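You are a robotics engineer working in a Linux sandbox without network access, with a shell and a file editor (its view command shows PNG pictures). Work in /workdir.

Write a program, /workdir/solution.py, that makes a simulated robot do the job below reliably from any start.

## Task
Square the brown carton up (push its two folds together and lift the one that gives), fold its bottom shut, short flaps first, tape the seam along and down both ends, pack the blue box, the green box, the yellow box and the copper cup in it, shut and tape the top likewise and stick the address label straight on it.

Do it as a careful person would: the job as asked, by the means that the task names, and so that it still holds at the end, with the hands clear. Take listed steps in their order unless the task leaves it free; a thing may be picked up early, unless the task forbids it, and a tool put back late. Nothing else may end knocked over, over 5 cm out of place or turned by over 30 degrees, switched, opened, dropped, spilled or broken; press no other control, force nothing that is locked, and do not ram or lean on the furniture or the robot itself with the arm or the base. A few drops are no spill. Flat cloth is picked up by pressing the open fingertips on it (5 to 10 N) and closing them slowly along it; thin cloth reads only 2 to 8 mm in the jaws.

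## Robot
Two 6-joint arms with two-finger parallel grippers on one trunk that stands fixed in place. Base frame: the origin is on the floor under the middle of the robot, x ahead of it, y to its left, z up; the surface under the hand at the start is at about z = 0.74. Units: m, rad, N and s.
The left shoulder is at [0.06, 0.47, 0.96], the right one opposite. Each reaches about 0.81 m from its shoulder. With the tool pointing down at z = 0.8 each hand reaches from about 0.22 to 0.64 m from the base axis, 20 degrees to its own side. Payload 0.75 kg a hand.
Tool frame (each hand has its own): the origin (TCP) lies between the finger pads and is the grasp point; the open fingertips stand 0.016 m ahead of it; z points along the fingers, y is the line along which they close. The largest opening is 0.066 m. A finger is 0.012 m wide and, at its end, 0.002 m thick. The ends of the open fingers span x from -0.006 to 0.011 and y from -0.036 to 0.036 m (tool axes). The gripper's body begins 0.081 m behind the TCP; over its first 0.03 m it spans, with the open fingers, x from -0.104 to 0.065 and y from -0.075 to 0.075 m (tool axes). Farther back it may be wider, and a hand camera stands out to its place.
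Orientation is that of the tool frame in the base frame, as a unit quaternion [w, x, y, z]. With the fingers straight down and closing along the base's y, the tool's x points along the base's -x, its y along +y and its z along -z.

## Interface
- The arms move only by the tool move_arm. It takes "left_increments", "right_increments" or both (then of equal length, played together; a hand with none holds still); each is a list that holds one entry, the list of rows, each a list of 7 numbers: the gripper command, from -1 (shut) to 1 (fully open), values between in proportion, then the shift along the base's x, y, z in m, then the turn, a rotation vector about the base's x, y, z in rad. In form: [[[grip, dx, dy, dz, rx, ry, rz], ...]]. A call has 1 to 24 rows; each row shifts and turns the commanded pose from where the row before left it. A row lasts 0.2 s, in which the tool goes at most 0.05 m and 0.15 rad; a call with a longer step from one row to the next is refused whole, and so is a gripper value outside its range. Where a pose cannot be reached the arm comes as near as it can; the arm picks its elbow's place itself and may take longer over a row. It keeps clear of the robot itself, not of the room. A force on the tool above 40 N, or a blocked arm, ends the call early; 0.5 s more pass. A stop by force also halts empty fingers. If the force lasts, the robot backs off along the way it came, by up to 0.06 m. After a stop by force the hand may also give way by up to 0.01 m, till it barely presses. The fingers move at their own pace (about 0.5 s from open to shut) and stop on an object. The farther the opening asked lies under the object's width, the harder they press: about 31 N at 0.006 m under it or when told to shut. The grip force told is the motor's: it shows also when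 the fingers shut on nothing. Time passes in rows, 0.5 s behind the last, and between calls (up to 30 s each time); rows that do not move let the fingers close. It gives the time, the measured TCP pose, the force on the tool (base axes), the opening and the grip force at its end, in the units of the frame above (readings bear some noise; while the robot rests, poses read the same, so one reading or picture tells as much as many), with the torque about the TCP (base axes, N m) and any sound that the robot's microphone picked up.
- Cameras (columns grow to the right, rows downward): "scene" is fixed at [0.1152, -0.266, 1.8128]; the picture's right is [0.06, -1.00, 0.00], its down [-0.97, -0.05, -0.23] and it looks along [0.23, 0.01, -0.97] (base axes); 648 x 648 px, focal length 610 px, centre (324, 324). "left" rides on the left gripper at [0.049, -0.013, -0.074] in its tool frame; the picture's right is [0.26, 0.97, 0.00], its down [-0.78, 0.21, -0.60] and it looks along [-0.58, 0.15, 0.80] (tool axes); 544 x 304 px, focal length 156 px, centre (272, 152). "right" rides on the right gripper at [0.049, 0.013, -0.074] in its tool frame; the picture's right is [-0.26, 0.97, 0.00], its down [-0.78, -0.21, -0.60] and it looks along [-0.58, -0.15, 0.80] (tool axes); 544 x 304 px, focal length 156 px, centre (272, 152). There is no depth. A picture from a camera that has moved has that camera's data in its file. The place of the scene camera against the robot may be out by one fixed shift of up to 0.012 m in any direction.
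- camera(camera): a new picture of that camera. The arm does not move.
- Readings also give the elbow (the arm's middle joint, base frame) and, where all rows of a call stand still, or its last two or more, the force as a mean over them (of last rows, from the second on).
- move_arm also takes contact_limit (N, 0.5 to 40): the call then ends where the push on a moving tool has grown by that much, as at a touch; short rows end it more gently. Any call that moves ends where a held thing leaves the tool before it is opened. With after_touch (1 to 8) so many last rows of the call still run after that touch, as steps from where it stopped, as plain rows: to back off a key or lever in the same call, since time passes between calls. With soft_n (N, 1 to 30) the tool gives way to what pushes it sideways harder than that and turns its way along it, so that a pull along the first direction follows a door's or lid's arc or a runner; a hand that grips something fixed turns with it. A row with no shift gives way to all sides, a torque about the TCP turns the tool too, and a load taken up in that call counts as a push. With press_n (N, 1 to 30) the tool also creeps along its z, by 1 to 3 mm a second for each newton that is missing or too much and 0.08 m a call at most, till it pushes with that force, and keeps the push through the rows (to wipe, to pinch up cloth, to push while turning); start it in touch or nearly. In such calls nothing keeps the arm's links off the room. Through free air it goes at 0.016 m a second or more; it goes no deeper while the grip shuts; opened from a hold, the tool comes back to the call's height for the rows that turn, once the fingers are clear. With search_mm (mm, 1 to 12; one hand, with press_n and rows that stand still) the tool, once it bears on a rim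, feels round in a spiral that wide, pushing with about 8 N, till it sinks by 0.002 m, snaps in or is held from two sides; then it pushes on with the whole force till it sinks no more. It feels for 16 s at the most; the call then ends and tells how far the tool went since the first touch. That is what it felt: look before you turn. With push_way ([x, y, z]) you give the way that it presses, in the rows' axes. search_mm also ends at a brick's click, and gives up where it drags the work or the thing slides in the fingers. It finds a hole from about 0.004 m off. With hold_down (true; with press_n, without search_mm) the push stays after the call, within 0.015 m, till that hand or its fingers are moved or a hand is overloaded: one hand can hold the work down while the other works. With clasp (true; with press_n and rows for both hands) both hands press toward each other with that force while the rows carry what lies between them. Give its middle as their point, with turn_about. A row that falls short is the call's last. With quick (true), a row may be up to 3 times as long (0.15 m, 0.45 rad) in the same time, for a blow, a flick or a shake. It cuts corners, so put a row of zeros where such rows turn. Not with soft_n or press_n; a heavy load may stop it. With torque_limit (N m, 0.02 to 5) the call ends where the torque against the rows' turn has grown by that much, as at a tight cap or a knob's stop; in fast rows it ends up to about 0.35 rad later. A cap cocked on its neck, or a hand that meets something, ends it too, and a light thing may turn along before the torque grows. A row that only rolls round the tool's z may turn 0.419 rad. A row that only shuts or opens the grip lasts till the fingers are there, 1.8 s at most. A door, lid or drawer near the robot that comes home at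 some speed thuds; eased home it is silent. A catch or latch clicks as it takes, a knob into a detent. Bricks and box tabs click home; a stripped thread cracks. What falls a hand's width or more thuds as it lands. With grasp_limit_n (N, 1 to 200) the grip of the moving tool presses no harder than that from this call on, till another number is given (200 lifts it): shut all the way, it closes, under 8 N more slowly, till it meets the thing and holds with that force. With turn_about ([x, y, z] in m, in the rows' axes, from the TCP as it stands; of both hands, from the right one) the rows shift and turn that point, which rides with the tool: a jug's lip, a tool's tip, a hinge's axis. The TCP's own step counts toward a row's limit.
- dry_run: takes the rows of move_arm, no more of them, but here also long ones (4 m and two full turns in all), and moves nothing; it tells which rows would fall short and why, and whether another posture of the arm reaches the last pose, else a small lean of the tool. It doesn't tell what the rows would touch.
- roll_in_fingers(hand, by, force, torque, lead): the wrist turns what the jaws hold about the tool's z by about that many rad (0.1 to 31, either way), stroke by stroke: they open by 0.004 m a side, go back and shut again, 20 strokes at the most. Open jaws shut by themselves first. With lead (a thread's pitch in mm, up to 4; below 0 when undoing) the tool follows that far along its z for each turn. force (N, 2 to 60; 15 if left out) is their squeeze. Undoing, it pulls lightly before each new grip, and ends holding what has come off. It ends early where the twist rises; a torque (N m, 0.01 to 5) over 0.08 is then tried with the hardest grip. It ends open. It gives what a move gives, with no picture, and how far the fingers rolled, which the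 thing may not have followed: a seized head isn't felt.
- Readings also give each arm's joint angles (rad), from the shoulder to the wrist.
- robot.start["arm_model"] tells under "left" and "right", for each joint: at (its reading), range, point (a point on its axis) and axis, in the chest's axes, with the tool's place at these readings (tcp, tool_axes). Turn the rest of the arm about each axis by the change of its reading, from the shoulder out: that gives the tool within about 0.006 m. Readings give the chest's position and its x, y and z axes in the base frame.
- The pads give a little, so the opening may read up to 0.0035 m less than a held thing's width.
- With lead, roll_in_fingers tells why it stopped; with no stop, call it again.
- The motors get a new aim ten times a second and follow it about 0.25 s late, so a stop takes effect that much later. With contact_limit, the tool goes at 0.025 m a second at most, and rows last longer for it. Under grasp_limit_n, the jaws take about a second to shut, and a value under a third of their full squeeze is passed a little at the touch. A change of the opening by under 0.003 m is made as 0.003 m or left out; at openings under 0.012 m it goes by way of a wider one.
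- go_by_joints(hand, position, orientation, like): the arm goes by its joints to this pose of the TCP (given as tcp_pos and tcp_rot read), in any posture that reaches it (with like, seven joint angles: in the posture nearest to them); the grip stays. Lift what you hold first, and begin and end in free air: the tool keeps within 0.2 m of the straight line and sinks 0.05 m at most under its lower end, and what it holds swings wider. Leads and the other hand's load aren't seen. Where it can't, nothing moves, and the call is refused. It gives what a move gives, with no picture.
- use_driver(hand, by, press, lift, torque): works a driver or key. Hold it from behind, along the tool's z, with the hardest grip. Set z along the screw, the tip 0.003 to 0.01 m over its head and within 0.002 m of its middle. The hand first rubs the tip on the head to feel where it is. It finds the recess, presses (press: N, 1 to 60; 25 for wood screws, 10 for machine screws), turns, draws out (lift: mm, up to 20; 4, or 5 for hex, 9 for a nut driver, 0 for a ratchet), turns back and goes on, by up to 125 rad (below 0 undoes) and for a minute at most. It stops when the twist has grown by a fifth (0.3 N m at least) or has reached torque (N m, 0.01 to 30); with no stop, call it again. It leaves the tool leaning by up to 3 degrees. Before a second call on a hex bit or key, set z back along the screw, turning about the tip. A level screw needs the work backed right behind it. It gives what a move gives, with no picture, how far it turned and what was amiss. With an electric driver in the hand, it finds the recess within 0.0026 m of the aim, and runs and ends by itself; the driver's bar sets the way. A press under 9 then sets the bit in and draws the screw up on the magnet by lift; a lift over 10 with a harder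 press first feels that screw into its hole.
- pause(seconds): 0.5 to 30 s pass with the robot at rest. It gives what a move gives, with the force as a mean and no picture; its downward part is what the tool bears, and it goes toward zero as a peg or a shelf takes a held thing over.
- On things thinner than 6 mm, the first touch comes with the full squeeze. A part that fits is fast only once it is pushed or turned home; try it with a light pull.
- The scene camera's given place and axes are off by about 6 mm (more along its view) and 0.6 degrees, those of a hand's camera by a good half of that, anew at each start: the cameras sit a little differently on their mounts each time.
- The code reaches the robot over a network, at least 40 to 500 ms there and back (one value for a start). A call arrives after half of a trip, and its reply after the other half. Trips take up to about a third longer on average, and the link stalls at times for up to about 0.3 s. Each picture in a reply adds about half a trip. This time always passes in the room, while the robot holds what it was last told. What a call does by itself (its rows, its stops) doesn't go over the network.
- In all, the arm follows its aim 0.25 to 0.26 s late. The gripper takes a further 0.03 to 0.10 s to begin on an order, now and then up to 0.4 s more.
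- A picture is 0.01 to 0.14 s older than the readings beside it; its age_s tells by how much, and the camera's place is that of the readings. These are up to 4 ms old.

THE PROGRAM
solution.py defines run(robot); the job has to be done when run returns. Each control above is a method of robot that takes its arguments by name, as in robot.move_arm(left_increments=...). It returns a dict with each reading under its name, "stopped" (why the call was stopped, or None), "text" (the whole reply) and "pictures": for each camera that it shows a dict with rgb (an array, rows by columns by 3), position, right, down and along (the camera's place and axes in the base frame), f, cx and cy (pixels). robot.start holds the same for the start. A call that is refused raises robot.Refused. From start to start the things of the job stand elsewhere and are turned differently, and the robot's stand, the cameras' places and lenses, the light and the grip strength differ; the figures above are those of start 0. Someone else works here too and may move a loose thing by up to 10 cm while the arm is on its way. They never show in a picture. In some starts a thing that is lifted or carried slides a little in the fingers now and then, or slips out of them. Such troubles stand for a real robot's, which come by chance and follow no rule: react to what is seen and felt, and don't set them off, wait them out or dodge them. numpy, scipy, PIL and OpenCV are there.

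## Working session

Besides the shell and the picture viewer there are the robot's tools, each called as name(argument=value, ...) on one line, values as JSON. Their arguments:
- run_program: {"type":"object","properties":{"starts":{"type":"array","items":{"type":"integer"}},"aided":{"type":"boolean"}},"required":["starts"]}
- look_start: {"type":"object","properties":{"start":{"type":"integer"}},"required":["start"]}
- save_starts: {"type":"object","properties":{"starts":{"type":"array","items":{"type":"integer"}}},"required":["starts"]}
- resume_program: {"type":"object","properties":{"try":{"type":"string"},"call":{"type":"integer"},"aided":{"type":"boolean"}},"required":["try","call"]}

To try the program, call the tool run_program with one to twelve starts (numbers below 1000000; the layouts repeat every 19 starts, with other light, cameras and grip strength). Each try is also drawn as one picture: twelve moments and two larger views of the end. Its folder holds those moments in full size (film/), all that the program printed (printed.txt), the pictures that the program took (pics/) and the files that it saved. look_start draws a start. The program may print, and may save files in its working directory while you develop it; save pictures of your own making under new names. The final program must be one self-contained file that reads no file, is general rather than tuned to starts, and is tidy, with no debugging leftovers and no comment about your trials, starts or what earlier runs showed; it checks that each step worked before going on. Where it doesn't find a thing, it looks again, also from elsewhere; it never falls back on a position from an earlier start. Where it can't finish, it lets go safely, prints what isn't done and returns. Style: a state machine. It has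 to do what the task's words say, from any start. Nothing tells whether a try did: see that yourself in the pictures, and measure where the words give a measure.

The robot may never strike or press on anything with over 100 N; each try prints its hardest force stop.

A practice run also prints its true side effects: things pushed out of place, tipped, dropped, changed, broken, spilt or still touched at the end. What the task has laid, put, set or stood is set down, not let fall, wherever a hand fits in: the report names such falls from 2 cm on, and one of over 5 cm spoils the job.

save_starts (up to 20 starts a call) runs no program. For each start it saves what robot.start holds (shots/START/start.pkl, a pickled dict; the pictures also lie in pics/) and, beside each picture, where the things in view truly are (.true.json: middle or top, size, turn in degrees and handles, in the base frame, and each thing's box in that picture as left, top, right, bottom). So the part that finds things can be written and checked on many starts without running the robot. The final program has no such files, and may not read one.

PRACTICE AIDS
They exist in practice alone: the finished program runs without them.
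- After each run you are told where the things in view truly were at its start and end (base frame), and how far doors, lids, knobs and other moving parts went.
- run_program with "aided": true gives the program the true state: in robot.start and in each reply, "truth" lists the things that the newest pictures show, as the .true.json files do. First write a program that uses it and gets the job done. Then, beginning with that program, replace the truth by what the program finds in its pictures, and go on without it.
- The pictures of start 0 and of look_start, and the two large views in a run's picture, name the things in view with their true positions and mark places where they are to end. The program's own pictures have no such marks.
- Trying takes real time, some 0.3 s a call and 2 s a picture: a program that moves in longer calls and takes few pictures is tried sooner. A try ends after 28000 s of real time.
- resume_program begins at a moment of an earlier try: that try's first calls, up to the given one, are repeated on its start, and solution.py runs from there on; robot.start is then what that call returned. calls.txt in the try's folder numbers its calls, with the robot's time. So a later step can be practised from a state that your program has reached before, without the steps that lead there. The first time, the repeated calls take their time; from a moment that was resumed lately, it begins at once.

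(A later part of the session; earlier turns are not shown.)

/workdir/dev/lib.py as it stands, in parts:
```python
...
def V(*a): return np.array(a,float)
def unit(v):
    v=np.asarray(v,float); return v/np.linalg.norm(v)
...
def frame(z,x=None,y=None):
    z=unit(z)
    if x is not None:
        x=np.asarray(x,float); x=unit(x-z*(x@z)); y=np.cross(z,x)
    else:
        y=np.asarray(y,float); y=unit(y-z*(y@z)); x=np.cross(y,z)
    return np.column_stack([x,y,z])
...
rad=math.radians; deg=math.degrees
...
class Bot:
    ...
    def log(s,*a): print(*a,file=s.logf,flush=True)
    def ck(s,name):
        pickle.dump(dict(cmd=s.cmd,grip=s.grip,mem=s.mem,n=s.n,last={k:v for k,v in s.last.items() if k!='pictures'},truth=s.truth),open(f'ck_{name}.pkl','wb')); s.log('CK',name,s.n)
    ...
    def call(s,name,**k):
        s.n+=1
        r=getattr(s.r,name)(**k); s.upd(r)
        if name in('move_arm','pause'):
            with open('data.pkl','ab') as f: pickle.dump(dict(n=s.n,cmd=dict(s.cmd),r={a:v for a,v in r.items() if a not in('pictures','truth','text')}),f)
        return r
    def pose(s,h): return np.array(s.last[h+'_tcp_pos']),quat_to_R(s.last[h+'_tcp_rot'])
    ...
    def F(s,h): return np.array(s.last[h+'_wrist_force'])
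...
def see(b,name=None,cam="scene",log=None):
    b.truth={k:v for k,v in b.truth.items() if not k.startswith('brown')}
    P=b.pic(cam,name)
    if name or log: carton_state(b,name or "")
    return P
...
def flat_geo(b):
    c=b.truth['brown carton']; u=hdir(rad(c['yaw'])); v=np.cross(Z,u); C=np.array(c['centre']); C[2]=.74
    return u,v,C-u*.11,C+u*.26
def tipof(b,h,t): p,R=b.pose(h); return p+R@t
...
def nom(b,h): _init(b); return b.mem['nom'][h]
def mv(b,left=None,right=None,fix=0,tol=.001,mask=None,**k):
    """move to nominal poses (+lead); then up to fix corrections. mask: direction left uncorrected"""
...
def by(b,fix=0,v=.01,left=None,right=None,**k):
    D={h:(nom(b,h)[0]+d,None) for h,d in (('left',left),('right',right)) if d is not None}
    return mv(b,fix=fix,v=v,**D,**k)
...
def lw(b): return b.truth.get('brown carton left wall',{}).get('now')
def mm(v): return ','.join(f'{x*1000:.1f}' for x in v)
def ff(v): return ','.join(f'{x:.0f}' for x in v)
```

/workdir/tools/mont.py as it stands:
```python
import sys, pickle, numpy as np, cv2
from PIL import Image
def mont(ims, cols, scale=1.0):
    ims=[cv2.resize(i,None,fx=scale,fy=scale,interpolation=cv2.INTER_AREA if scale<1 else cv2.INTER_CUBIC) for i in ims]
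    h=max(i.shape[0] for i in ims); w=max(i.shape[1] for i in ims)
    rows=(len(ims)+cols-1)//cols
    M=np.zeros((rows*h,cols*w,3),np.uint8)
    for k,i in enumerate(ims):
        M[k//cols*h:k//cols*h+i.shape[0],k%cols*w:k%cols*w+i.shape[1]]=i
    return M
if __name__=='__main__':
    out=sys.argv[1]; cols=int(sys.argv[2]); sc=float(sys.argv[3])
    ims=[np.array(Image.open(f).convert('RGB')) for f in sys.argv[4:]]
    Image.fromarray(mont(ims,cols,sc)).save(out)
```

View /workdir/view/a.png

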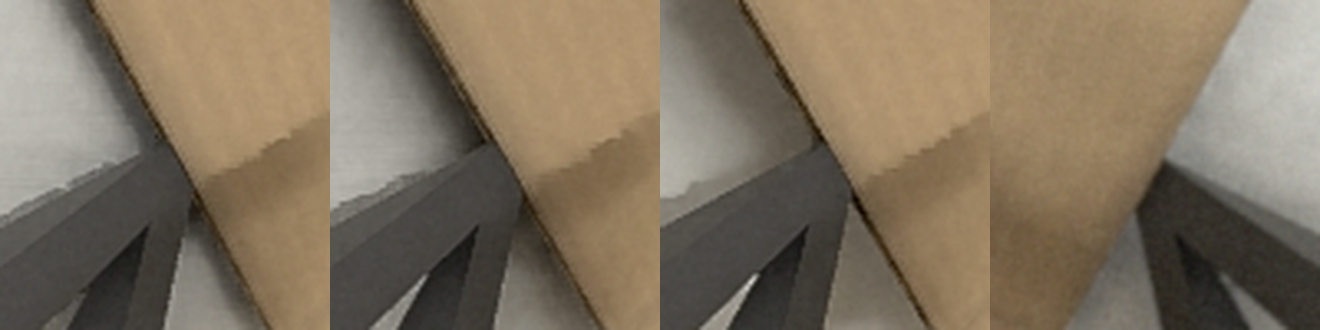

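```bash
cd /workdir
cat >> dev/lib.py <<'E'
def feel(b,h,d,dist=.04,lim=10.):
    """move along d until the hand stalls; returns measured pos"""
    d=unit(d); p0=b.pose(h)[0]
    while (b.pose(h)[0]-p0)@d<dist:
        r=by(b,**{h:d*(dist-(b.pose(h)[0]-p0)@d+.003)},v=.005,contact_limit=lim)
        if not r['stopped']: return None
        a=b.pose(h)[0]; by(b,**{h:d*.006},v=.003)
        if (b.pose(h)[0]-a)@d<.001: return b.pose(h)[0]
    return None
E
cat > solution.py <<'E'
import sys; sys.path.insert(0,'/workdir/dev')
from lib import *
def run(robot):
    b=Bot(robot,ck='/workdir/runs/014_start6/ck_0.pkl')
    u,v,LF,RF=flat_geo(b)
    t=rad(46); RL=frame(u*math.sin(t)-Z*math.cos(t),x=-v); tl=V(0,0,.016)
    t=rad(45); RR=frame(-u*math.sin(t)-Z*math.cos(t),x=-v); tr=V(0,-.034*np.sign(RR[2,1]),.016)
    pr=RF+u*.014-RR@tr; pl=LF-u*.010-RL@tl
    f=lambda s='':b.log(b.n,s,f"{b.last['clock']:.0f}",mm(tipof(b,'left',tl)-LF),'|',mm(tipof(b,'right',tr)-RF),'|',ff(b.F('left')),'|',ff(b.F('right')),(b.last['stopped'] or '')[:30],lw(b))
    mv(b,right=(pr+Z*.05,RR,1),left=(pl+Z*.05,RL,-1)); mv(b,right=(pr+Z*.025,RR),left=(pl+Z*.02,RL),fix=2)
    feel(b,'left',-Z); f(); p=feel(b,'right',-Z); f()
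    pr[2]=p[2]+.0075
    mv(b,right=(pr+Z*.01,RR)); mv(b,right=(pr,RR),fix=4,tol=.0005); f()
    for i in range(12):
        by(b,right=-u*.004,fix=2,mask=u,tol=.0005); f()
        if (b.pose('right')[0]-nom(b,'right')[0])@u>.004: break
    p0=b.pose('right')[0]; b.ck('a')
    for i in range(5):
        by(b,right=-u*.003+Z*.009); see(b); f()
    for th in (20,28,36,45,55,65,75,85,90):
        a=rad(th); mv(b,right=(p0+u*(.15*math.cos(a)-.15-.004)+Z*(.15*math.sin(a)-.005),RR),v=.01); see(b); f(th)
    see(b,'a'); b.ck('b')
    by(b,right=u*.03+Z*.02); see(b); f(); b.call('pause',seconds=10); see(b,'b'); f(); b.ck('c')
E
```

```text
(no output)
```

resume_program(try="runs/014_start6", call=6, aided=true)

```text
start 6: the program ran to its end; ended at 75 s after 73 calls; force stops 0; side effects: spares wicks is still touched; picture: runs/018_start6/film.png
truly, at the start (base frame, m): brown carton middle [0.404, -0.076, 0.742], turned -85.0 degrees; blue box middle [0.508, 0.161, 0.756], turned -2.0 degrees; brown carton inside top [0.359, -0.08, 0.818], turned -85.0 degrees; green box middle [0.279, 0.096, 0.754], turned -139.0 degrees; yellow box middle [0.394, 0.172, 0.752], turned 152.0 degrees; copper cup middle [0.222, 0.193, 0.761], turned -90.0 degrees; address label middle [0.4, 0.306, 0.815], turned -93.0 degrees; brown carton left bottom flap middle [0.316, -0.048, 0.748], turned to 0.0 degrees (shut 90.0, open 0.0); brown carton front bottom flap middle [0.315, -0.084, 0.742], turned to 0.0 degrees (shut 90.0, open 0.0); brown carton left wall middle [0.401, -0.041, 0.748], turned to 2.0 degrees (shut 90.0, open 0.0); label feeder middle [0.426, 0.305, 0.777], turned -93.0 degrees; brown carton back bottom flap middle [0.328, -0.233,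 0.751], turned to 0.0 degrees (shut 90.0, open 0.0); brown carton back wall middle [0.416, -0.225, 0.751], turned to 178.0 degrees (shut 90.0, open 0.0); brown carton left top flap middle [0.486, -0.034, 0.748], turned to 0.0 degrees (shut 90.0, open 0.0); brown carton front top flap middle [0.492, -0.069, 0.742], turned to 0.0 degrees (shut 90.0, open 0.0); brown carton back top flap middle [0.505, -0.218, 0.751], turned to 0.0 degrees (shut 90.0, open 0.0)
truly, at the end (base frame, m): brown carton middle [0.401, -0.041, 0.742], turned -85.0 degrees; blue box middle [0.508, 0.161, 0.756], turned -2.0 degrees; brown carton inside top [0.357, -0.045, 0.818], turned -85.0 degrees; green box middle [0.279, 0.098, 0.754], turned -140.0 degrees; yellow box middle [0.396, 0.17, 0.752], turned 152.0 degrees; copper cup middle [0.222, 0.193, 0.761], turned -90.0 degrees; address label middle [0.4, 0.306, 0.815], turned -93.0 degrees; brown carton left wall middle [0.399, -0.006, 0.748], turned to 2.0 degrees (shut 90.0, open 0.0); brown carton left top flap middle [0.483, 0.001, 0.748], turned to 0.0 degrees (shut 90.0, open 0.0); brown carton left bottom flap middle [0.314, -0.013, 0.748], turned to 0.0 degrees (shut 90.0, open 0.0); brown carton front top flap middle [0.49, -0.034, 0.742], turned to 0.0 degrees (shut 90.0, open 0.0); brown carton front bottom flap middle [0.313, -0.048, 0.742], turned to 0.0 degrees (shut 90.0, open 0.0); brown carton back wall middle [0.413, -0.19, 0.751], turned to 178.0 degrees (shut 90.0, open 0.0); brown carton back top flap middle [0.502, -0.183, 0.751], turned to 0.0 degrees (shut 90.0, open 0.0); brown carton back bottom flap middle [0.325, -0.197, 0.751], turned to 0.0 degrees (shut 90.0, open 0.0); label feeder middle [0.426,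 0.305, 0.777], turned -93.0 degrees
truly, parts that move: brown carton left bottom flap turns from 90 (shut) to 0 (open) degrees: 0 at the start, 0 to 0 on the way, 0 at the end; brown carton front bottom flap turns from 90 (shut) to 0 (open) degrees: 0 at the start, 0 to 0 on the way, 0 at the end; brown carton left wall turns from 90 (shut) to 0 (open) degrees: 2 at the start, 2 to 2 on the way, 2 at the end; brown carton back bottom flap turns from 90 (shut) to 0 (open) degrees: 0 at the start, 0 to 0 on the way, 0 at the end; brown carton back wall turns from 90 (shut) to 0 (open) degrees: 178 at the start, 178 to 178 on the way, 178 at the end; brown carton left top flap turns from 90 (shut) to 0 (open) degrees: 0 at the start, 0 to 0 on the way, 0 at the end; brown carton front top flap turns from 90 (shut) to 0 (open) degrees: 0 at the start, 0 to 0 on the way, 0 at the end; brown carton back top flap turns from 90 (shut) to 0 (open) degrees: 0 at the start, 0 to 0 on the way, 0 at the end
```

```bash
cd /workdir; cd $(ls -d runs/*|tail -1); cut -c1-150 log.txt; python3 ../../tools/mont.py ../../view/a.png 2 0.8 p_a.png p_b.png
```

```text
12  16 1.3,7.3,14.6 | 1.7,-14.3,22.7 | -4,4,8 | -0,0,-0  2.0
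14  19 1.4,7.6,14.5 | 1.3,-14.1,5.5 | -2,2,0 | -6,-2,9  2.0
20  24 1.7,7.2,14.9 | 2.0,-13.7,13.2 | 2,-0,-0 | 2,-1,4  2.0
23  26 1.6,7.2,14.9 | -0.0,-10.0,11.3 | 2,0,-0 | -3,-0,2  2.0
26  29 1.6,7.3,14.9 | -0.9,-7.7,10.6 | 1,-1,0 | -2,0,0  2.0
29  31 1.5,7.3,14.9 | -0.6,-2.4,11.2 | 1,-1,-0 | 1,0,-2  2.0
32  34 1.5,7.3,14.9 | -1.0,1.6,11.9 | 1,-0,0 | -2,-1,-3  2.0
35  36 1.5,7.4,14.9 | -0.9,6.3,12.7 | 2,-1,1 | -1,-0,-3  2.0
36  37 1.5,7.4,14.9 | -1.5,10.5,13.2 | 1,-1,0 | -1,-2,-3  2.0
37  38 1.5,7.4,14.9 | -1.6,14.0,13.1 | 1,-0,0 | -1,-1,-4  2.0
40  40 1.4,7.4,14.9 | -0.6,18.2,13.8 | 1,-0,0 | 4,0,-3  2.0
43  43 1.4,7.4,14.9 | -1.8,22.0,13.0 | 1,-1,-1 | 7,-1,-5  2.0
44  44 1.4,7.4,14.9 | -2.0,25.1,12.8 | 0,-0,0 | 5,-1,-2  2.0
45  44 1.4,7.4,14.9 | -2.2,29.0,12.8 | 0,-1,1 | 6,-1,-2  2.0
46  45 1.4,7.4,14.9 | -2.9,32.8,12.8 | 1,0,0 | 4,-2,-2  2.0
CK a 46
48  46 1.4,7.4,14.9 | -3.9,35.7,16.4 | 1,-0,-1 | 4,-0,-7  2.0
50  47 1.4,7.4,14.9 | -3.4,39.3,26.3 | -1,-0,0 | 4,0,-6  2.0
52  48 1.4,7.4,14.9 | -3.8,41.8,36.1 | -0,0,-0 | 3,1,-7  2.0
54  49 1.4,7.4,14.9 | -4.2,45.4,44.9 | 0,0,0 | 2,1,-6  2.0
56  50 1.4,7.4,14.9 | -5.1,48.4,52.1 | -0,0,1 | 2,0,-6  2.0
58 20 51 1.4,7.4,14.9 | -5.0,46.7,54.0 | 0,0,0 | 4,1,-6  2.0
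60 28 52 1.4,7.4,14.9 | -6.3,53.0,71.9 | 1,-0,0 | 0,1,-6  2.0
62 36 54 1.4,7.4,14.9 | -6.7,63.2,89.8 | 1,0,1 | -0,1,-5  2.0
64 45 55 1.4,7.4,14.9 | -7.9,79.0,106.9 | 0,0,-0 | -0,0,-6  2.0
66 55 57 1.4,7.4,14.9 | -8.4,98.6,121.9 | -0,1,1 | -1,0,-5  2.0
68 65 58 1.4,7.4,14.9 | -11.9,121.0,133.8 | -0,-0,0 | 1,-1,-4  2.0
70 75 59 1.4,7.4,14.9 | -12.1,145.3,144.9 | -0,0,0 | -1,-1,-3  2.0
72 85 61 1.4,7.4,14.9 | -12.3,172.1,157.8 | 0,-0,1 | -6,-4,-0  2.0
74 90 62 1.4,7.4,14.9 | -13.4,184.9,162.4 | 0,-1,1 | -7,-5,0  2.0
75 a c[0.401, -0.041, 0.742] yaw-85.0 tilt0 fbf=0 ftf=0 kbf=0 ktf=0 kw=178 lbf=0 ltf=0 lw=2 rw=2
CK b 75
77  64 1.3,7.4,14.9 | -8.0,157.9,171.4 | 0,-1,0 | 9,6,-2  2.0
79 b c[0.401, -0.041, 0.742] yaw-85.0 tilt0 fbf=0 ftf=0 kbf=0 ktf=0 kw=178 lbf=0 ltf=0 lw=2 rw=2
79  75 1.3,7.4,14.9 | -9.3,156.8,172.2 | 1,-1,0 | 5,2,-2  2.0
CK c 79
```

View /workdir/view/a.png

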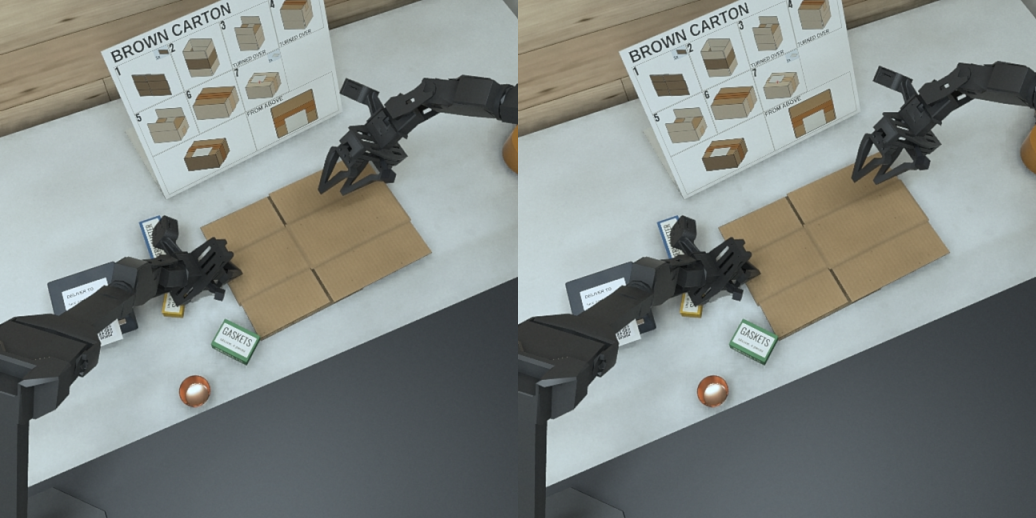

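```bash
cd /workdir; cat > solution.py <<'E'
import sys; sys.path.insert(0,'/workdir/dev')
from lib import *
def run(robot):
    b=Bot(robot,ck='/workdir/runs/014_start6/ck_0.pkl')
    u,v,LF,RF=flat_geo(b)
    def FL(t): t=rad(t); return frame(u*math.sin(t)-Z*math.cos(t),x=-u)
    RL=FL(18); tl=V(0,0,.016)
    t=rad(30); RR=frame(-u*math.sin(t)-Z*math.cos(t),x=-v); tr=V(0,-.034*np.sign(RR[2,1]),.016)
    pr=RF+u*.014-RR@tr; pl=LF-u*.014-RL@tl
    f=lambda s='':b.log(b.n,s,f"{b.last['clock']:.0f}",mm(tipof(b,'left',tl)-LF),'|',mm(tipof(b,'right',tr)-RF),'|',ff(b.F('left')),'|',ff(b.F('right')),(b.last['stopped'] or '')[:30],lw(b))
    mv(b,right=(pr+Z*.05,RR,1),left=(pl+Z*.05,RL,-1)); mv(b,right=(pr+Z*.025,RR),left=(pl+Z*.02,RL),fix=2)
    feel(b,'left',-Z); f(); p=feel(b,'right',-Z); f()
    pr[2]=p[2]+.008
    mv(b,right=(pr+Z*.01,RR)); mv(b,right=(pr,RR),fix=4,tol=.0005); f()
    for i in range(12):
        by(b,right=-u*.004,fix=2,mask=u,tol=.0005); f()
        if (b.pose('right')[0]-nom(b,'right')[0])@u>.004: break
    p0=b.pose('right')[0]; b.ck('a')
    for i in range(5):
        by(b,right=-u*.003+Z*.009); see(b); f()
    if lw(b)<5: return
    for th in (22,28,36,45,55,62):
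        a=rad(th); mv(b,right=(p0+u*(.15*math.cos(a)-.15-.004)+Z*(.15*math.sin(a)-.005),RR),v=.01); see(b); f(th)
    see(b,'a'); b.ck('b')
    by(b,right=u*.03+Z*.02); see(b); f(); b.call('pause',seconds=10); see(b,'b'); f(); b.ck('c')
E
```

```text
(no output)
```

resume_program(try="runs/014_start6", call=6, aided=true)

```text
start 6: the program ran to its end; ended at 67 s after 61 calls; force stops 0; side effects: spares carton right is still touched; spares carton back is still touched; spares carton left is still touched; picture: runs/019_start6/film.png
truly, at the start (base frame, m): brown carton middle [0.404, -0.076, 0.742], turned -85.0 degrees; blue box middle [0.508, 0.161, 0.756], turned -2.0 degrees; brown carton inside top [0.359, -0.08, 0.818], turned -85.0 degrees; green box middle [0.279, 0.096, 0.754], turned -139.0 degrees; yellow box middle [0.394, 0.172, 0.752], turned 152.0 degrees; copper cup middle [0.222, 0.193, 0.761], turned -90.0 degrees; address label middle [0.4, 0.306, 0.815], turned -93.0 degrees; brown carton left bottom flap middle [0.316, -0.048, 0.748], turned to 0.0 degrees (shut 90.0, open 0.0); brown carton front bottom flap middle [0.315, -0.084, 0.742], turned to 0.0 degrees (shut 90.0, open 0.0); brown carton left wall middle [0.401, -0.041, 0.748], turned to 2.0 degrees (shut 90.0, open 0.0); label feeder middle [0.426, 0.305, 0.777], turned -93.0 degrees; brown carton back bottom flap middle [0.328, -0.233, 0.751], turned to 0.0 degrees (shut 90.0, open 0.0); brown carton back wall middle [0.416, -0.225, 0.751], turned to 178.0 degrees (shut 90.0, open 0.0); brown carton left top flap middle [0.486, -0.034, 0.748], turned to 0.0 degrees (shut 90.0, open 0.0); brown carton front top flap middle [0.492, -0.069,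 0.742], turned to 0.0 degrees (shut 90.0, open 0.0); brown carton back top flap middle [0.505, -0.218, 0.751], turned to 0.0 degrees (shut 90.0, open 0.0)
truly, at the end (base frame, m): brown carton middle [0.405, -0.061, 0.758], turned -85.0 degrees; blue box middle [0.508, 0.161, 0.756], turned -2.0 degrees; brown carton inside top [0.36, -0.054, 0.834], turned -85.0 degrees; green box middle [0.279, 0.096, 0.754], turned -139.0 degrees; yellow box middle [0.394, 0.172, 0.752], turned 152.0 degrees; copper cup middle [0.222, 0.193, 0.761], turned -90.0 degrees; address label middle [0.4, 0.306, 0.815], turned -93.0 degrees; brown carton left wall middle [0.399, 0.002, 0.802], turned to 41.7 degrees (shut 90.0, open 0.0); brown carton right wall middle [0.42, -0.218, 0.832], turned to 41.7 degrees (shut 90.0, open 0.0); brown carton back wall middle [0.414, -0.156, 0.876], turned to 138.3 degrees (shut 90.0, open 0.0); brown carton left top flap middle [0.484, 0.009, 0.802], turned to 0.0 degrees (shut 90.0, open 0.0); brown carton left bottom flap middle [0.315, -0.006, 0.802], turned to 0.0 degrees (shut 90.0, open 0.0); brown carton right bottom flap middle [0.335, -0.226, 0.832], turned to -0.0 degrees (shut 90.0, open 0.0); brown carton right top flap middle [0.504, -0.21, 0.832], turned to -0.0 degrees (shut 90.0, open 0.0); brown carton back bottom flap middle [0.325, -0.164, 0.876], turned to 0.0 degrees (shut 90.0, open 0.0); brown carton back top flap middle [0.502, -0.148, 0.876], turned to 0.0 degrees (shut 90.0, open 0.0)
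truly, parts that move: brown carton left bottom flap turns from 90 (shut) to 0 (open) degrees: 0 at the start, 0 to 0 on the way, 0 at the end; brown carton front bottom flap turns from 90 (shut) to 0 (open) degrees: 0 at the start, 0 to 0 on the way, 0 at the end; brown carton left wall turns from 90 (shut) to 0 (open) degrees: 2 at the start, 2 to 61 on the way, 41.7 at the end; brown carton back bottom flap turns from 90 (shut) to 0 (open) degrees: 0 at the start, 0 to 0 on the way, 0 at the end; brown carton back wall turns from 90 (shut) to 0 (open) degrees: 178 at the start, 119 to 178 on the way, 138.3 at the end; brown carton left top flap turns from 90 (shut) to 0 (open) degrees: 0 at the start, 0 to 0 on the way, 0 at the end; brown carton front top flap turns from 90 (shut) to 0 (open) degrees: 0 at the start, 0 to 0 on the way, 0 at the end; brown carton back top flap turns from 90 (shut) to 0 (open) degrees: 0 at the start, 0 to 0 on the way, 0 at the end
```

```bash
cd /workdir; cd $(ls -d runs/*|tail -1); cut -c1-150 log.txt; python3 ../../tools/mont.py ../../view/a.png 2 0.8 p_a.png p_b.png
```

```text
12  17 0.1,13.3,3.0 | 1.8,-15.0,23.0 | -4,6,5 | -2,0,-1  2.0
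14  20 0.1,13.1,3.0 | 1.7,-14.5,3.4 | -0,0,1 | -6,-3,10  2.0
19  24 0.1,13.0,3.1 | 1.6,-14.3,11.9 | -0,0,1 | 3,1,4  2.0
22  27 0.2,12.9,3.1 | 0.7,-9.6,10.7 | -1,-1,0 | -7,-1,2  2.0
25  29 0.2,12.9,3.1 | 1.2,-6.7,10.9 | 0,0,0 | 3,-1,1  2.0
28  32 0.2,12.8,3.1 | -0.3,-2.7,11.0 | 1,1,0 | 2,-0,1  2.0
31  34 0.2,12.8,3.1 | -1.7,0.9,10.7 | -1,-0,0 | -5,-1,1  2.0
34  37 0.3,12.6,3.2 | -0.6,6.2,11.1 | -1,-0,1 | -2,-0,0  2.0
35  38 0.3,12.6,3.2 | -1.0,9.7,11.4 | -1,1,1 | -3,-3,0  2.0
36  38 0.3,12.6,3.2 | -1.7,13.5,11.5 | -0,-0,-1 | -4,-2,2  2.0
37  39 0.3,12.7,3.1 | -1.2,14.6,11.3 | -1,1,2 | -5,-5,1  2.0
40  42 1.0,13.6,3.0 | 0.1,15.4,11.1 | 2,-0,2 | 6,-5,1  2.0
CK a 40
42  42 1.6,14.1,3.1 | -1.8,16.0,12.2 | 1,2,3 | 6,-6,-7  2.0
44  43 2.2,14.7,2.9 | -2.6,16.9,20.2 | 1,2,3 | 4,-8,-7  2.0
46  44 2.9,15.4,3.1 | -3.1,18.0,28.1 | 0,3,4 | 3,-10,-6  2.0
48  45 3.3,15.9,3.1 | -3.5,18.9,36.6 | 1,4,5 | 4,-10,-6  2.3
50  46 3.4,16.7,3.0 | -4.1,20.6,44.3 | 1,4,5 | -0,-13,-6  10.7
52 22 47 3.5,16.8,3.0 | -4.3,24.0,51.4 | 1,3,4 | -0,-6,-6  15.1
54 28 48 3.5,16.9,3.0 | -0.7,25.9,66.9 | 1,3,5 | 0,-10,-6  14.2
56 36 50 3.5,17.0,3.0 | -2.0,40.0,84.9 | 2,2,3 | -0,-8,-5  32.1
58 45 51 3.5,17.1,3.0 | -2.1,53.9,104.4 | 1,3,2 | -1,-8,-2  41.6
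60 55 53 3.5,17.2,3.0 | -2.1,74.4,123.7 | 0,3,3 | -1,-7,1  52.9
62 62 54 3.5,17.2,3.0 | -3.6,90.6,135.1 | 1,4,3 | -1,-6,2  60.9
63 a c[0.407, -0.059, 0.742] yaw-85.0 tilt0 kbf=0 ktf=0 kw=119 lbf=0 ltf=0 lw=61 rbf=-0 rtf=-0 rw=61
CK b 63
65  56 2.3,16.2,3.0 | -3.1,70.7,150.5 | 0,2,1 | 6,2,-3  42.3
67 b c[0.405, -0.061, 0.758] yaw-85.0 tilt8 kbf=0 ktf=0 kw=138 lbf=0 ltf=0 lw=42 rbf=-0 rtf=-0 rw=42
67  66 1.9,15.3,3.1 | -4.1,69.5,151.6 | -0,1,2 | 5,2,-2  41.7
CK c 67
```

View /workdir/view/a.png

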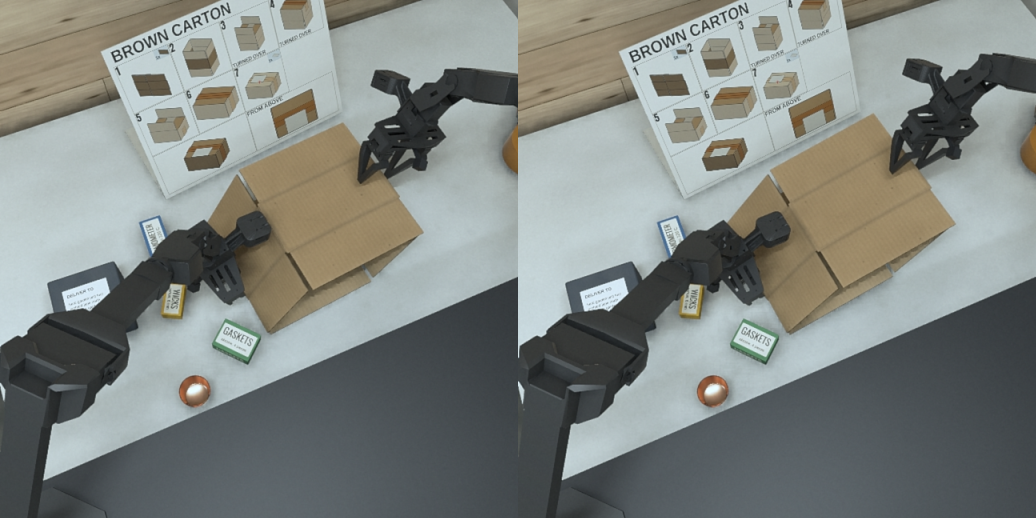

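```bash
cd /workdir
cat > solution.py <<'E'
import sys; sys.path.insert(0,'/workdir/dev')
from lib import *
def run(robot):
    b=Bot(robot,ck='/workdir/runs/019_start6/ck_b.pkl')
    u,v,LF,RF=flat_geo(b)
    RR=nom(b,'right')[1]; tr=V(0,-.034*np.sign(RR[2,1]),.016); tl=V(0,0,.016)
    def FL(t): t=rad(t); return frame(u*math.sin(t)-Z*math.cos(t),x=-u)
    def f(s=''):
        see(b); c=b.truth.get('brown carton',{})
        b.log(b.n,s,f"{b.last['clock']:.0f}",mm(tipof(b,'left',tl)-LF),'|',mm(tipof(b,'right',tr)-RF),'|',ff(b.F('left')),'|',ff(b.F('right')),(b.last['stopped'] or '')[:30],lw(b),c.get('centre'),c.get('tilt'))
    P=lambda th,e=0:LF+u*(.22+.15*math.cos(rad(th))+e)+Z*(.15*math.sin(rad(th))+.0035+.0035)-RR@tr
    for th in (50,40,30): mv(b,right=(P(th),RR),v=.015); f(th)
    by(b,right=u*.04); f('free'); b.call('pause',seconds=10); f('10s'); b.ck('a')
    # clear the items for the experiment, then a low flat fence
    by(b,left=Z*.1,v=.03); R=FL(0); mv(b,left=(V(.40,.11,.85),R,1)); by(b,left=-Z*.088,fix=1); by(b,left=Y*.03-X*.17,v=.02); by(b,left=Z*.1,v=.03); f('cleared')
    u,v,LF,RF=flat_geo(b)
    RL=FL(52); mv(b,left=(LF-u*.006+Z*.05-RL@tl,RL,-1)); by(b,left=-Z*.04,fix=2); f()
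    th0=lw(b); mv(b,right=(P(th0,.02),RR),fix=1); mv(b,right=(P(th0,0),RR),fix=1); b.ck('b')
    for th in np.arange(th0+10,91,10): mv(b,right=(P(th,-.006),RR),v=.015); f(th)
    mv(b,right=(P(90,-.006),RR),v=.015); f(90); see(b,'a'); b.ck('c')
    for th in (80,70,60,50): mv(b,right=(P(th,.012),RR),v=.015); f(th)
    by(b,right=u*.04); f('free'); b.call('pause',seconds=10); f('10s'); see(b,'b'); b.ck('d')
E
```

```text
(no output)
```

resume_program(try="runs/019_start6", call=63, aided=true)

```text
start 6: the program ran to its end; ended at 116 s after 54 calls; force stops 0; side effects: none; picture: runs/020_start6/film.png
truly, at the start (base frame, m): brown carton middle [0.404, -0.076, 0.742], turned -85.0 degrees; blue box middle [0.508, 0.161, 0.756], turned -2.0 degrees; brown carton inside top [0.359, -0.08, 0.818], turned -85.0 degrees; green box middle [0.279, 0.096, 0.754], turned -139.0 degrees; yellow box middle [0.394, 0.172, 0.752], turned 152.0 degrees; copper cup middle [0.222, 0.193, 0.761], turned -90.0 degrees; address label middle [0.4, 0.306, 0.815], turned -93.0 degrees; brown carton left bottom flap middle [0.316, -0.048, 0.748], turned to 0.0 degrees (shut 90.0, open 0.0); brown carton front bottom flap middle [0.315, -0.084, 0.742], turned to 0.0 degrees (shut 90.0, open 0.0); brown carton left wall middle [0.401, -0.041, 0.748], turned to 2.0 degrees (shut 90.0, open 0.0); label feeder middle [0.426, 0.305, 0.777], turned -93.0 degrees; brown carton back bottom flap middle [0.328, -0.233, 0.751], turned to 0.0 degrees (shut 90.0, open 0.0); brown carton back wall middle [0.416, -0.225, 0.751], turned to 178.0 degrees (shut 90.0, open 0.0); brown carton left top flap middle [0.486, -0.034, 0.748], turned to 0.0 degrees (shut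 90.0, open 0.0); brown carton front top flap middle [0.492, -0.069, 0.742], turned to 0.0 degrees (shut 90.0, open 0.0); brown carton back top flap middle [0.505, -0.218, 0.751], turned to 0.0 degrees (shut 90.0, open 0.0)
truly, at the end (base frame, m): brown carton middle [0.413, -0.102, 0.742], turned -85.0 degrees; blue box middle [0.508, 0.161, 0.756], turned -2.0 degrees; brown carton inside top [0.368, -0.106, 0.818], turned -85.0 degrees; green box middle [0.239, 0.082, 0.754], turned -115.0 degrees; yellow box middle [0.394, 0.172, 0.752], turned 152.0 degrees; copper cup middle [0.222, 0.193, 0.761], turned -90.0 degrees; address label middle [0.4, 0.306, 0.815], turned -93.0 degrees; brown carton left wall middle [0.409, -0.062, 0.77], turned to 19.3 degrees (shut 90.0, open 0.0); brown carton left top flap middle [0.494, -0.055, 0.77], turned to 0.0 degrees (shut 90.0, open 0.0); brown carton left bottom flap middle [0.325, -0.07, 0.77], turned to 0.0 degrees (shut 90.0, open 0.0); brown carton back wall middle [0.425, -0.243, 0.795], turned to 160.7 degrees (shut 90.0, open 0.0); brown carton right wall middle [0.429, -0.283, 0.767], turned to 19.3 degrees (shut 90.0, open 0.0); brown carton right bottom flap middle [0.344, -0.29, 0.767], turned to -0.0 degrees (shut 90.0, open 0.0); brown carton right top flap middle [0.514, -0.275, 0.767], turned to -0.0 degrees (shut 90.0, open 0.0); brown carton front top flap middle [0.501, -0.094, 0.742], turned to 0.0 degrees (shut 90.0, open 0.0); brown carton back bottom flap middle [0.337, -0.251, 0.795], turned to 0.0 degrees (shut 90.0, open 0.0)
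truly, parts that move: brown carton left bottom flap turns from 90 (shut) to 0 (open) degrees: 0 at the start, 0 to 0 on the way, 0 at the end; brown carton front bottom flap turns from 90 (shut) to 0 (open) degrees: 0 at the start, 0 to 0 on the way, 0 at the end; brown carton left wall turns from 90 (shut) to 0 (open) degrees: 2 at the start, 2 to 61 on the way, 19.3 at the end; brown carton back bottom flap turns from 90 (shut) to 0 (open) degrees: 0 at the start, 0 to 0 on the way, 0 at the end; brown carton back wall turns from 90 (shut) to 0 (open) degrees: 178 at the start, 119 to 178 on the way, 160.7 at the end; brown carton left top flap turns from 90 (shut) to 0 (open) degrees: 0 at the start, 0 to 0 on the way, 0 at the end; brown carton front top flap turns from 90 (shut) to 0 (open) degrees: 0 at the start, 0 to 0 on the way, 0 at the end; brown carton back top flap turns from 90 (shut) to 0 (open) degrees: 0 at the start, 0 to 0 on the way, 0 at the end
```

```bash
cd /workdir; cd $(ls -d runs/*|tail -1); cut -c1-150 log.txt; python3 ../../tools/mont.py ../../view/a.png 2 0.8 p_a.png p_b.png
```

```text
65 50 55 0.4,0.2,2.9 | -2.4,54.4,127.8 | 1,3,3 | 2,-1,4  49.3 [0.408, -0.059, 0.745] 2
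67 40 57 -0.9,-1.0,3.2 | 0.0,36.3,111.4 | 1,1,1 | 2,0,3  39.8 [0.407, -0.06, 0.745] 2
69 30 58 -1.8,-1.9,3.0 | -0.5,22.7,89.8 | 1,2,1 | 2,1,3  32.4 [0.406, -0.061, 0.743] 1
71 free 59 -2.0,-2.2,3.0 | 6.2,-16.2,86.5 | -0,0,0 | 2,2,2  30.9 [0.413, -0.098, 0.743] 1
73 10s 70 -2.1,-3.0,3.0 | 4.3,-17.4,85.4 | 0,1,1 | 0,2,-0  30.8 [0.413, -0.099, 0.743] 0
CK a 73
80 cleared 80 -149.4,94.4,85.9 | 3.7,-17.9,85.1 | -0,2,-7 | -0,1,-1  None [0.413, -0.099, 0.743] 0
85  86 0.5,6.9,2.4 | -2.5,21.9,85.0 | 8,-6,-8 | -0,2,-1  30.8 [0.413, -0.099, 0.743] 0
CK b 89
91 40.8 91 -3.3,5.4,3.0 | -7.1,42.5,92.8 | 4,-4,-6 | -0,-1,-6  19.3 [0.413, -0.102, 0.742] 0
93 50.8 92 -3.5,5.4,3.2 | -6.6,59.9,111.1 | 3,-3,-6 | 1,-0,-5  19.3 [0.413, -0.102, 0.742] 0
95 60.8 93 -3.8,5.2,3.4 | -9.2,80.0,123.9 | 4,-3,-4 | 1,1,-6  19.3 [0.413, -0.102, 0.742] 0
97 70.8 94 -3.9,5.2,3.5 | -10.1,103.7,135.5 | 3,-4,-6 | -0,-0,-5  19.3 [0.413, -0.102, 0.742] 0
99 80.8 95 -4.0,5.1,3.7 | -12.8,128.7,146.8 | 4,-4,-6 | -2,-1,-3  19.3 [0.413, -0.102, 0.742] 0
101 90.8 96 -4.1,5.1,3.9 | -13.5,155.7,157.4 | 3,-3,-5 | -7,-4,0  19.3 [0.413, -0.102, 0.742] 0
103 90 97 -4.2,5.2,4.2 | -13.0,156.4,157.4 | 2,-2,-5 | -2,-1,1  19.3 [0.413, -0.102, 0.742] 0
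104 a c[0.413, -0.102, 0.742] yaw-85.0 tilt0 fbf=0 ftf=0 kbf=0 ktf=0 kw=161 lbf=0 ltf=0 lw=19 rw=19
CK c 104
106 80 99 -4.3,5.1,4.5 | -6.5,111.8,143.7 | 3,-3,-5 | 9,4,-2  19.3 [0.413, -0.102, 0.742] 0
108 70 100 -4.3,5.0,4.7 | -5.6,87.2,138.1 | 3,-3,-5 | 9,4,-3  19.3 [0.413, -0.102, 0.742] 0
110 60 102 -4.2,4.9,4.8 | -4.8,64.0,129.2 | 2,-2,-5 | 8,2,-0  19.3 [0.413, -0.102, 0.742] 0
112 50 103 -4.2,4.9,5.0 | -0.3,43.9,122.6 | 2,-2,-5 | 2,1,2  19.3 [0.413, -0.102, 0.742] 0
114 free 104 -4.2,4.8,5.2 | 2.8,4.6,119.4 | 0,-3,-4 | 4,1,-1  19.3 [0.413, -0.102, 0.742] 0
116 10s 115 -4.3,4.4,6.7 | 1.2,4.0,118.9 | 2,-0,-3 | 2,1,-1  19.3 [0.413, -0.102, 0.742] 0
117 b c[0.413, -0.102, 0.742] yaw-85.0 tilt0 ftf=0 kbf=0 kw=161 lbf=0 ltf=0 lw=19 rbf=-0 rtf=-0 rw=19
CK d 117
```

View /workdir/view/a.png

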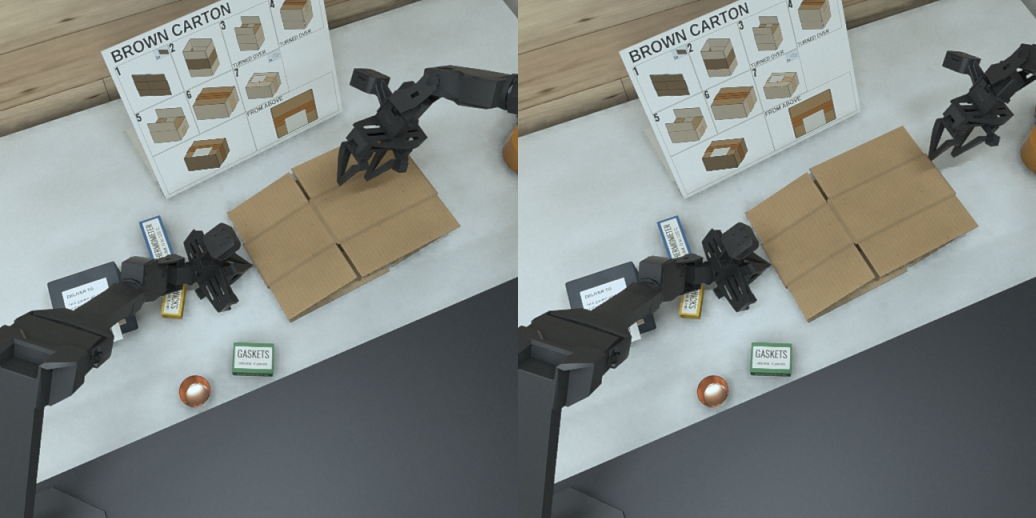

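```bash
cd /workdir
cat > solution.py <<'E'
import sys; sys.path.insert(0,'/workdir/dev')
from lib import *
def run(robot):
    b=Bot(robot,ck='/workdir/runs/020_start6/ck_d.pkl')
    u,v,LF,RF=flat_geo(b)
    RR=frame(-u*math.sin(rad(35))-Z*math.cos(rad(35)),x=-v); tr=V(0,0,.016); tl=V(0,0,.016)
    def f(s=''):
        see(b); c=b.truth.get('brown carton',{})
        b.log(b.n,s,f"{b.last['clock']:.0f}",mm(tipof(b,'left',tl)-LF),'|',mm(tipof(b,'right',tr)-RF),'|',ff(b.F('left')),'|',ff(b.F('right')),(b.last['stopped'] or '')[:30],lw(b),c.get('centre'),c.get('tilt'))
    P=lambda th,e=0,dz=0:LF+u*(.22+.15*math.cos(rad(th))+e)+Z*(.15*math.sin(rad(th))+.0035+.004+dz)-RR@tr
    by(b,left=-Z*.006)
    mv(b,right=(P(19,.03),RR,-1),fix=1); mv(b,right=(P(19,.003),RR),fix=2); f()
    for th in (25,35,45,55,65,75,85,90): mv(b,right=(P(th,-.003),RR),v=.015); f(th)
    see(b,'a'); b.ck('a')
    mv(b,right=(P(90,-.003,-.012),RR),v=.015); f('press')
    by(b,left=-u*.08+Z*.06,v=.03); f('left away'); b.ck('b')
    for th in (100,110,120): mv(b,right=(P(th,-.003,-.012),RR),v=.015); f(th)
    see(b,'b'); b.ck('c')
    for th in (110,100,90): mv(b,right=(P(th,.003,-.005),RR),v=.015); f(th)
    by(b,right=u*.02+Z*.02); f('free'); by(b,right=u*.03+Z*.02); f('free'); b.call('pause',seconds=10); f('10s'); see(b,'c'); b.ck('d')
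E
```

```text
(no output)
```

resume_program(try="runs/020_start6", call=117, aided=true)

```text
start 6: the program ran to its end; ended at 155 s after 48 calls; force stops 0; side effects: none; picture: runs/021_start6/film.png
truly, at the start (base frame, m): brown carton middle [0.404, -0.076, 0.742], turned -85.0 degrees; blue box middle [0.508, 0.161, 0.756], turned -2.0 degrees; brown carton inside top [0.359, -0.08, 0.818], turned -85.0 degrees; green box middle [0.279, 0.096, 0.754], turned -139.0 degrees; yellow box middle [0.394, 0.172, 0.752], turned 152.0 degrees; copper cup middle [0.222, 0.193, 0.761], turned -90.0 degrees; address label middle [0.4, 0.306, 0.815], turned -93.0 degrees; brown carton left bottom flap middle [0.316, -0.048, 0.748], turned to 0.0 degrees (shut 90.0, open 0.0); brown carton front bottom flap middle [0.315, -0.084, 0.742], turned to 0.0 degrees (shut 90.0, open 0.0); brown carton left wall middle [0.401, -0.041, 0.748], turned to 2.0 degrees (shut 90.0, open 0.0); label feeder middle [0.426, 0.305, 0.777], turned -93.0 degrees; brown carton back bottom flap middle [0.328, -0.233, 0.751], turned to 0.0 degrees (shut 90.0, open 0.0); brown carton back wall middle [0.416, -0.225, 0.751], turned to 178.0 degrees (shut 90.0, open 0.0); brown carton left top flap middle [0.486, -0.034, 0.748], turned to 0.0 degrees (shut 90.0, open 0.0); brown carton front top flap middle [0.492, -0.069, 0.742], turned to 0.0 degrees (shut 90.0, open 0.0); brown carton back top flap middle [0.505, -0.218, 0.751], turned to 0.0 degrees (shut 90.0, open 0.0)
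truly, at the end (base frame, m): brown carton middle [0.413, -0.097, 0.742], turned -85.0 degrees; blue box middle [0.508, 0.161, 0.756], turned -2.0 degrees; brown carton inside top [0.368, -0.101, 0.818], turned -85.0 degrees; green box middle [0.239, 0.082, 0.754], turned -115.0 degrees; yellow box middle [0.394, 0.172, 0.752], turned 152.0 degrees; copper cup middle [0.222, 0.193, 0.761], turned -90.0 degrees; address label middle [0.4, 0.306, 0.815], turned -93.0 degrees; brown carton back wall middle [0.425, -0.237, 0.798], turned to 159.6 degrees (shut 90.0, open 0.0); brown carton left wall middle [0.409, -0.057, 0.772], turned to 20.4 degrees (shut 90.0, open 0.0); brown carton back top flap middle [0.513, -0.229, 0.798], turned to 0.0 degrees (shut 90.0, open 0.0); brown carton back bottom flap middle [0.336, -0.245, 0.798], turned to 0.0 degrees (shut 90.0, open 0.0); brown carton left top flap middle [0.494, -0.049, 0.772], turned to 0.0 degrees (shut 90.0, open 0.0); brown carton left bottom flap middle [0.325, -0.064, 0.772], turned to 0.0 degrees (shut 90.0, open 0.0); brown carton right bottom flap middle [0.344, -0.284, 0.768], turned to -0.0 degrees (shut 90.0, open 0.0); label feeder middle [0.426, 0.305, 0.777], turned -93.0 degrees; brown carton front top flap middle [0.501, -0.089, 0.742], turned to 0.0 degrees (shut 90.0, open 0.0)
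truly, parts that move: brown carton left bottom flap turns from 90 (shut) to 0 (open) degrees: 0 at the start, 0 to 0 on the way, 0 at the end; brown carton front bottom flap turns from 90 (shut) to 0 (open) degrees: 0 at the start, 0 to 0 on the way, 0 at the end; brown carton left wall turns from 90 (shut) to 0 (open) degrees: 2 at the start, 2 to 61 on the way, 20.4 at the end; brown carton back bottom flap turns from 90 (shut) to 0 (open) degrees: 0 at the start, 0 to 0 on the way, 0 at the end; brown carton back wall turns from 90 (shut) to 0 (open) degrees: 178 at the start, 119 to 178 on the way, 159.6 at the end; brown carton left top flap turns from 90 (shut) to 0 (open) degrees: 0 at the start, 0 to 0 on the way, 0 at the end; brown carton front top flap turns from 90 (shut) to 0 (open) degrees: 0 at the start, 0 to 0 on the way, 0 at the end; brown carton back top flap turns from 90 (shut) to 0 (open) degrees: 0 at the start, 0 to 0 on the way, 0 at the end
```

```bash
cd /workdir; cd $(ls -d runs/*|tail -1); cut -c1-150 log.txt; python3 ../../tools/mont.py ../../view/a.png 3 0.65 p_a.png p_b.png p_c.png
```

```text
124  121 -2.8,6.4,8.5 | -3.4,5.1,52.2 | -2,2,2 | -0,0,-4  19.3 [0.413, -0.102, 0.742] 0
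126 25 122 -2.7,6.0,8.6 | -4.5,15.9,64.8 | -2,2,2 | 0,-0,-5  20.4 [0.413, -0.097, 0.742] 0
128 35 123 -2.7,6.0,8.5 | -4.8,28.3,87.3 | -1,1,2 | -1,0,-6  20.4 [0.413, -0.097, 0.742] 0
130 45 124 -2.6,5.9,8.6 | -5.8,44.4,105.3 | -1,1,3 | -0,0,-6  20.4 [0.413, -0.097, 0.742] 0
132 55 126 -2.6,5.8,8.6 | -6.6,65.6,121.0 | -1,1,2 | -0,-0,-5  20.4 [0.413, -0.097, 0.742] 0
134 65 127 -2.6,5.8,8.6 | -9.9,87.4,133.4 | -1,0,2 | -1,-0,-5  20.4 [0.413, -0.097, 0.742] 0
136 75 128 -2.5,5.7,8.6 | -11.9,111.4,143.0 | -1,1,2 | 0,0,-5  20.4 [0.413, -0.097, 0.742] 0
138 85 129 -2.5,5.7,8.7 | -14.3,137.0,148.9 | -1,1,1 | -0,-1,-3  20.4 [0.413, -0.097, 0.742] 0
140 90 130 -2.5,5.7,8.7 | -14.9,150.6,152.9 | -1,0,2 | -3,-2,-2  20.4 [0.413, -0.097, 0.742] 0
141 a c[0.413, -0.097, 0.742] yaw-85.0 tilt0 fbf=0 ftf=0 kbf=0 ktf=0 kw=160 lbf=0 ltf=0 lw=20 rw=20
CK a 141
143 press 132 -2.5,5.6,8.7 | -10.3,152.1,151.9 | -1,0,2 | 2,-1,4  20.4 [0.413, -0.097, 0.742] 0
145 left away 133 -10.2,82.4,55.9 | -10.4,152.1,151.4 | 7,-5,-8 | 1,0,4  20.4 [0.413, -0.097, 0.742] 0
CK b 145
147 100 134 -11.8,83.5,55.9 | -14.8,175.5,147.3 | 7,-4,-8 | -7,-4,1  20.4 [0.413, -0.097, 0.742] 0
149 110 136 -11.9,83.6,56.0 | -16.1,199.5,139.4 | 6,-5,-6 | -7,-4,2  20.4 [0.413, -0.097, 0.742] 0
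151 120 137 -12.0,83.8,56.2 | -19.6,223.1,128.3 | 6,-5,-7 | -7,-4,2  20.4 [0.413, -0.097, 0.742] 0
152 b c[0.413, -0.097, 0.742] yaw-85.0 tilt0 fbf=0 ftf=0 kbf=0 ktf=0 kw=160 lbf=0 ltf=0 lw=20 rw=20
CK c 152
154 110 138 -12.1,83.9,56.4 | -15.6,197.9,135.6 | 5,-4,-8 | 8,5,-4  20.4 [0.413, -0.097, 0.742] 0
156 100 140 -12.0,83.9,56.6 | -13.6,172.5,142.1 | 4,-4,-6 | 8,4,-3  20.4 [0.413, -0.097, 0.742] 0
158 90 141 -12.0,84.0,56.8 | -10.4,146.7,145.1 | 5,-4,-7 | 9,4,-4  20.4 [0.413, -0.097, 0.742] 0
160 free 142 -12.0,84.0,57.0 | -11.6,127.2,163.4 | 4,-3,-6 | -1,0,-6  20.4 [0.413, -0.097, 0.742] 0
162 free 144 -12.1,84.2,57.6 | -6.3,97.1,184.1 | 4,-3,-6 | 0,0,-6  20.4 [0.413, -0.097, 0.742] 0
164 10s 155 -12.0,84.4,59.4 | -4.5,96.8,187.3 | 2,-2,-4 | 2,1,-3  20.4 [0.413, -0.097, 0.742] 0
165 c c[0.413, -0.097, 0.742] yaw-85.0 tilt0 kbf=0 ktf=0 kw=160 lbf=0 ltf=0 lw=20 rbf=-0 rtf=-0 rw=20
CK d 165
```

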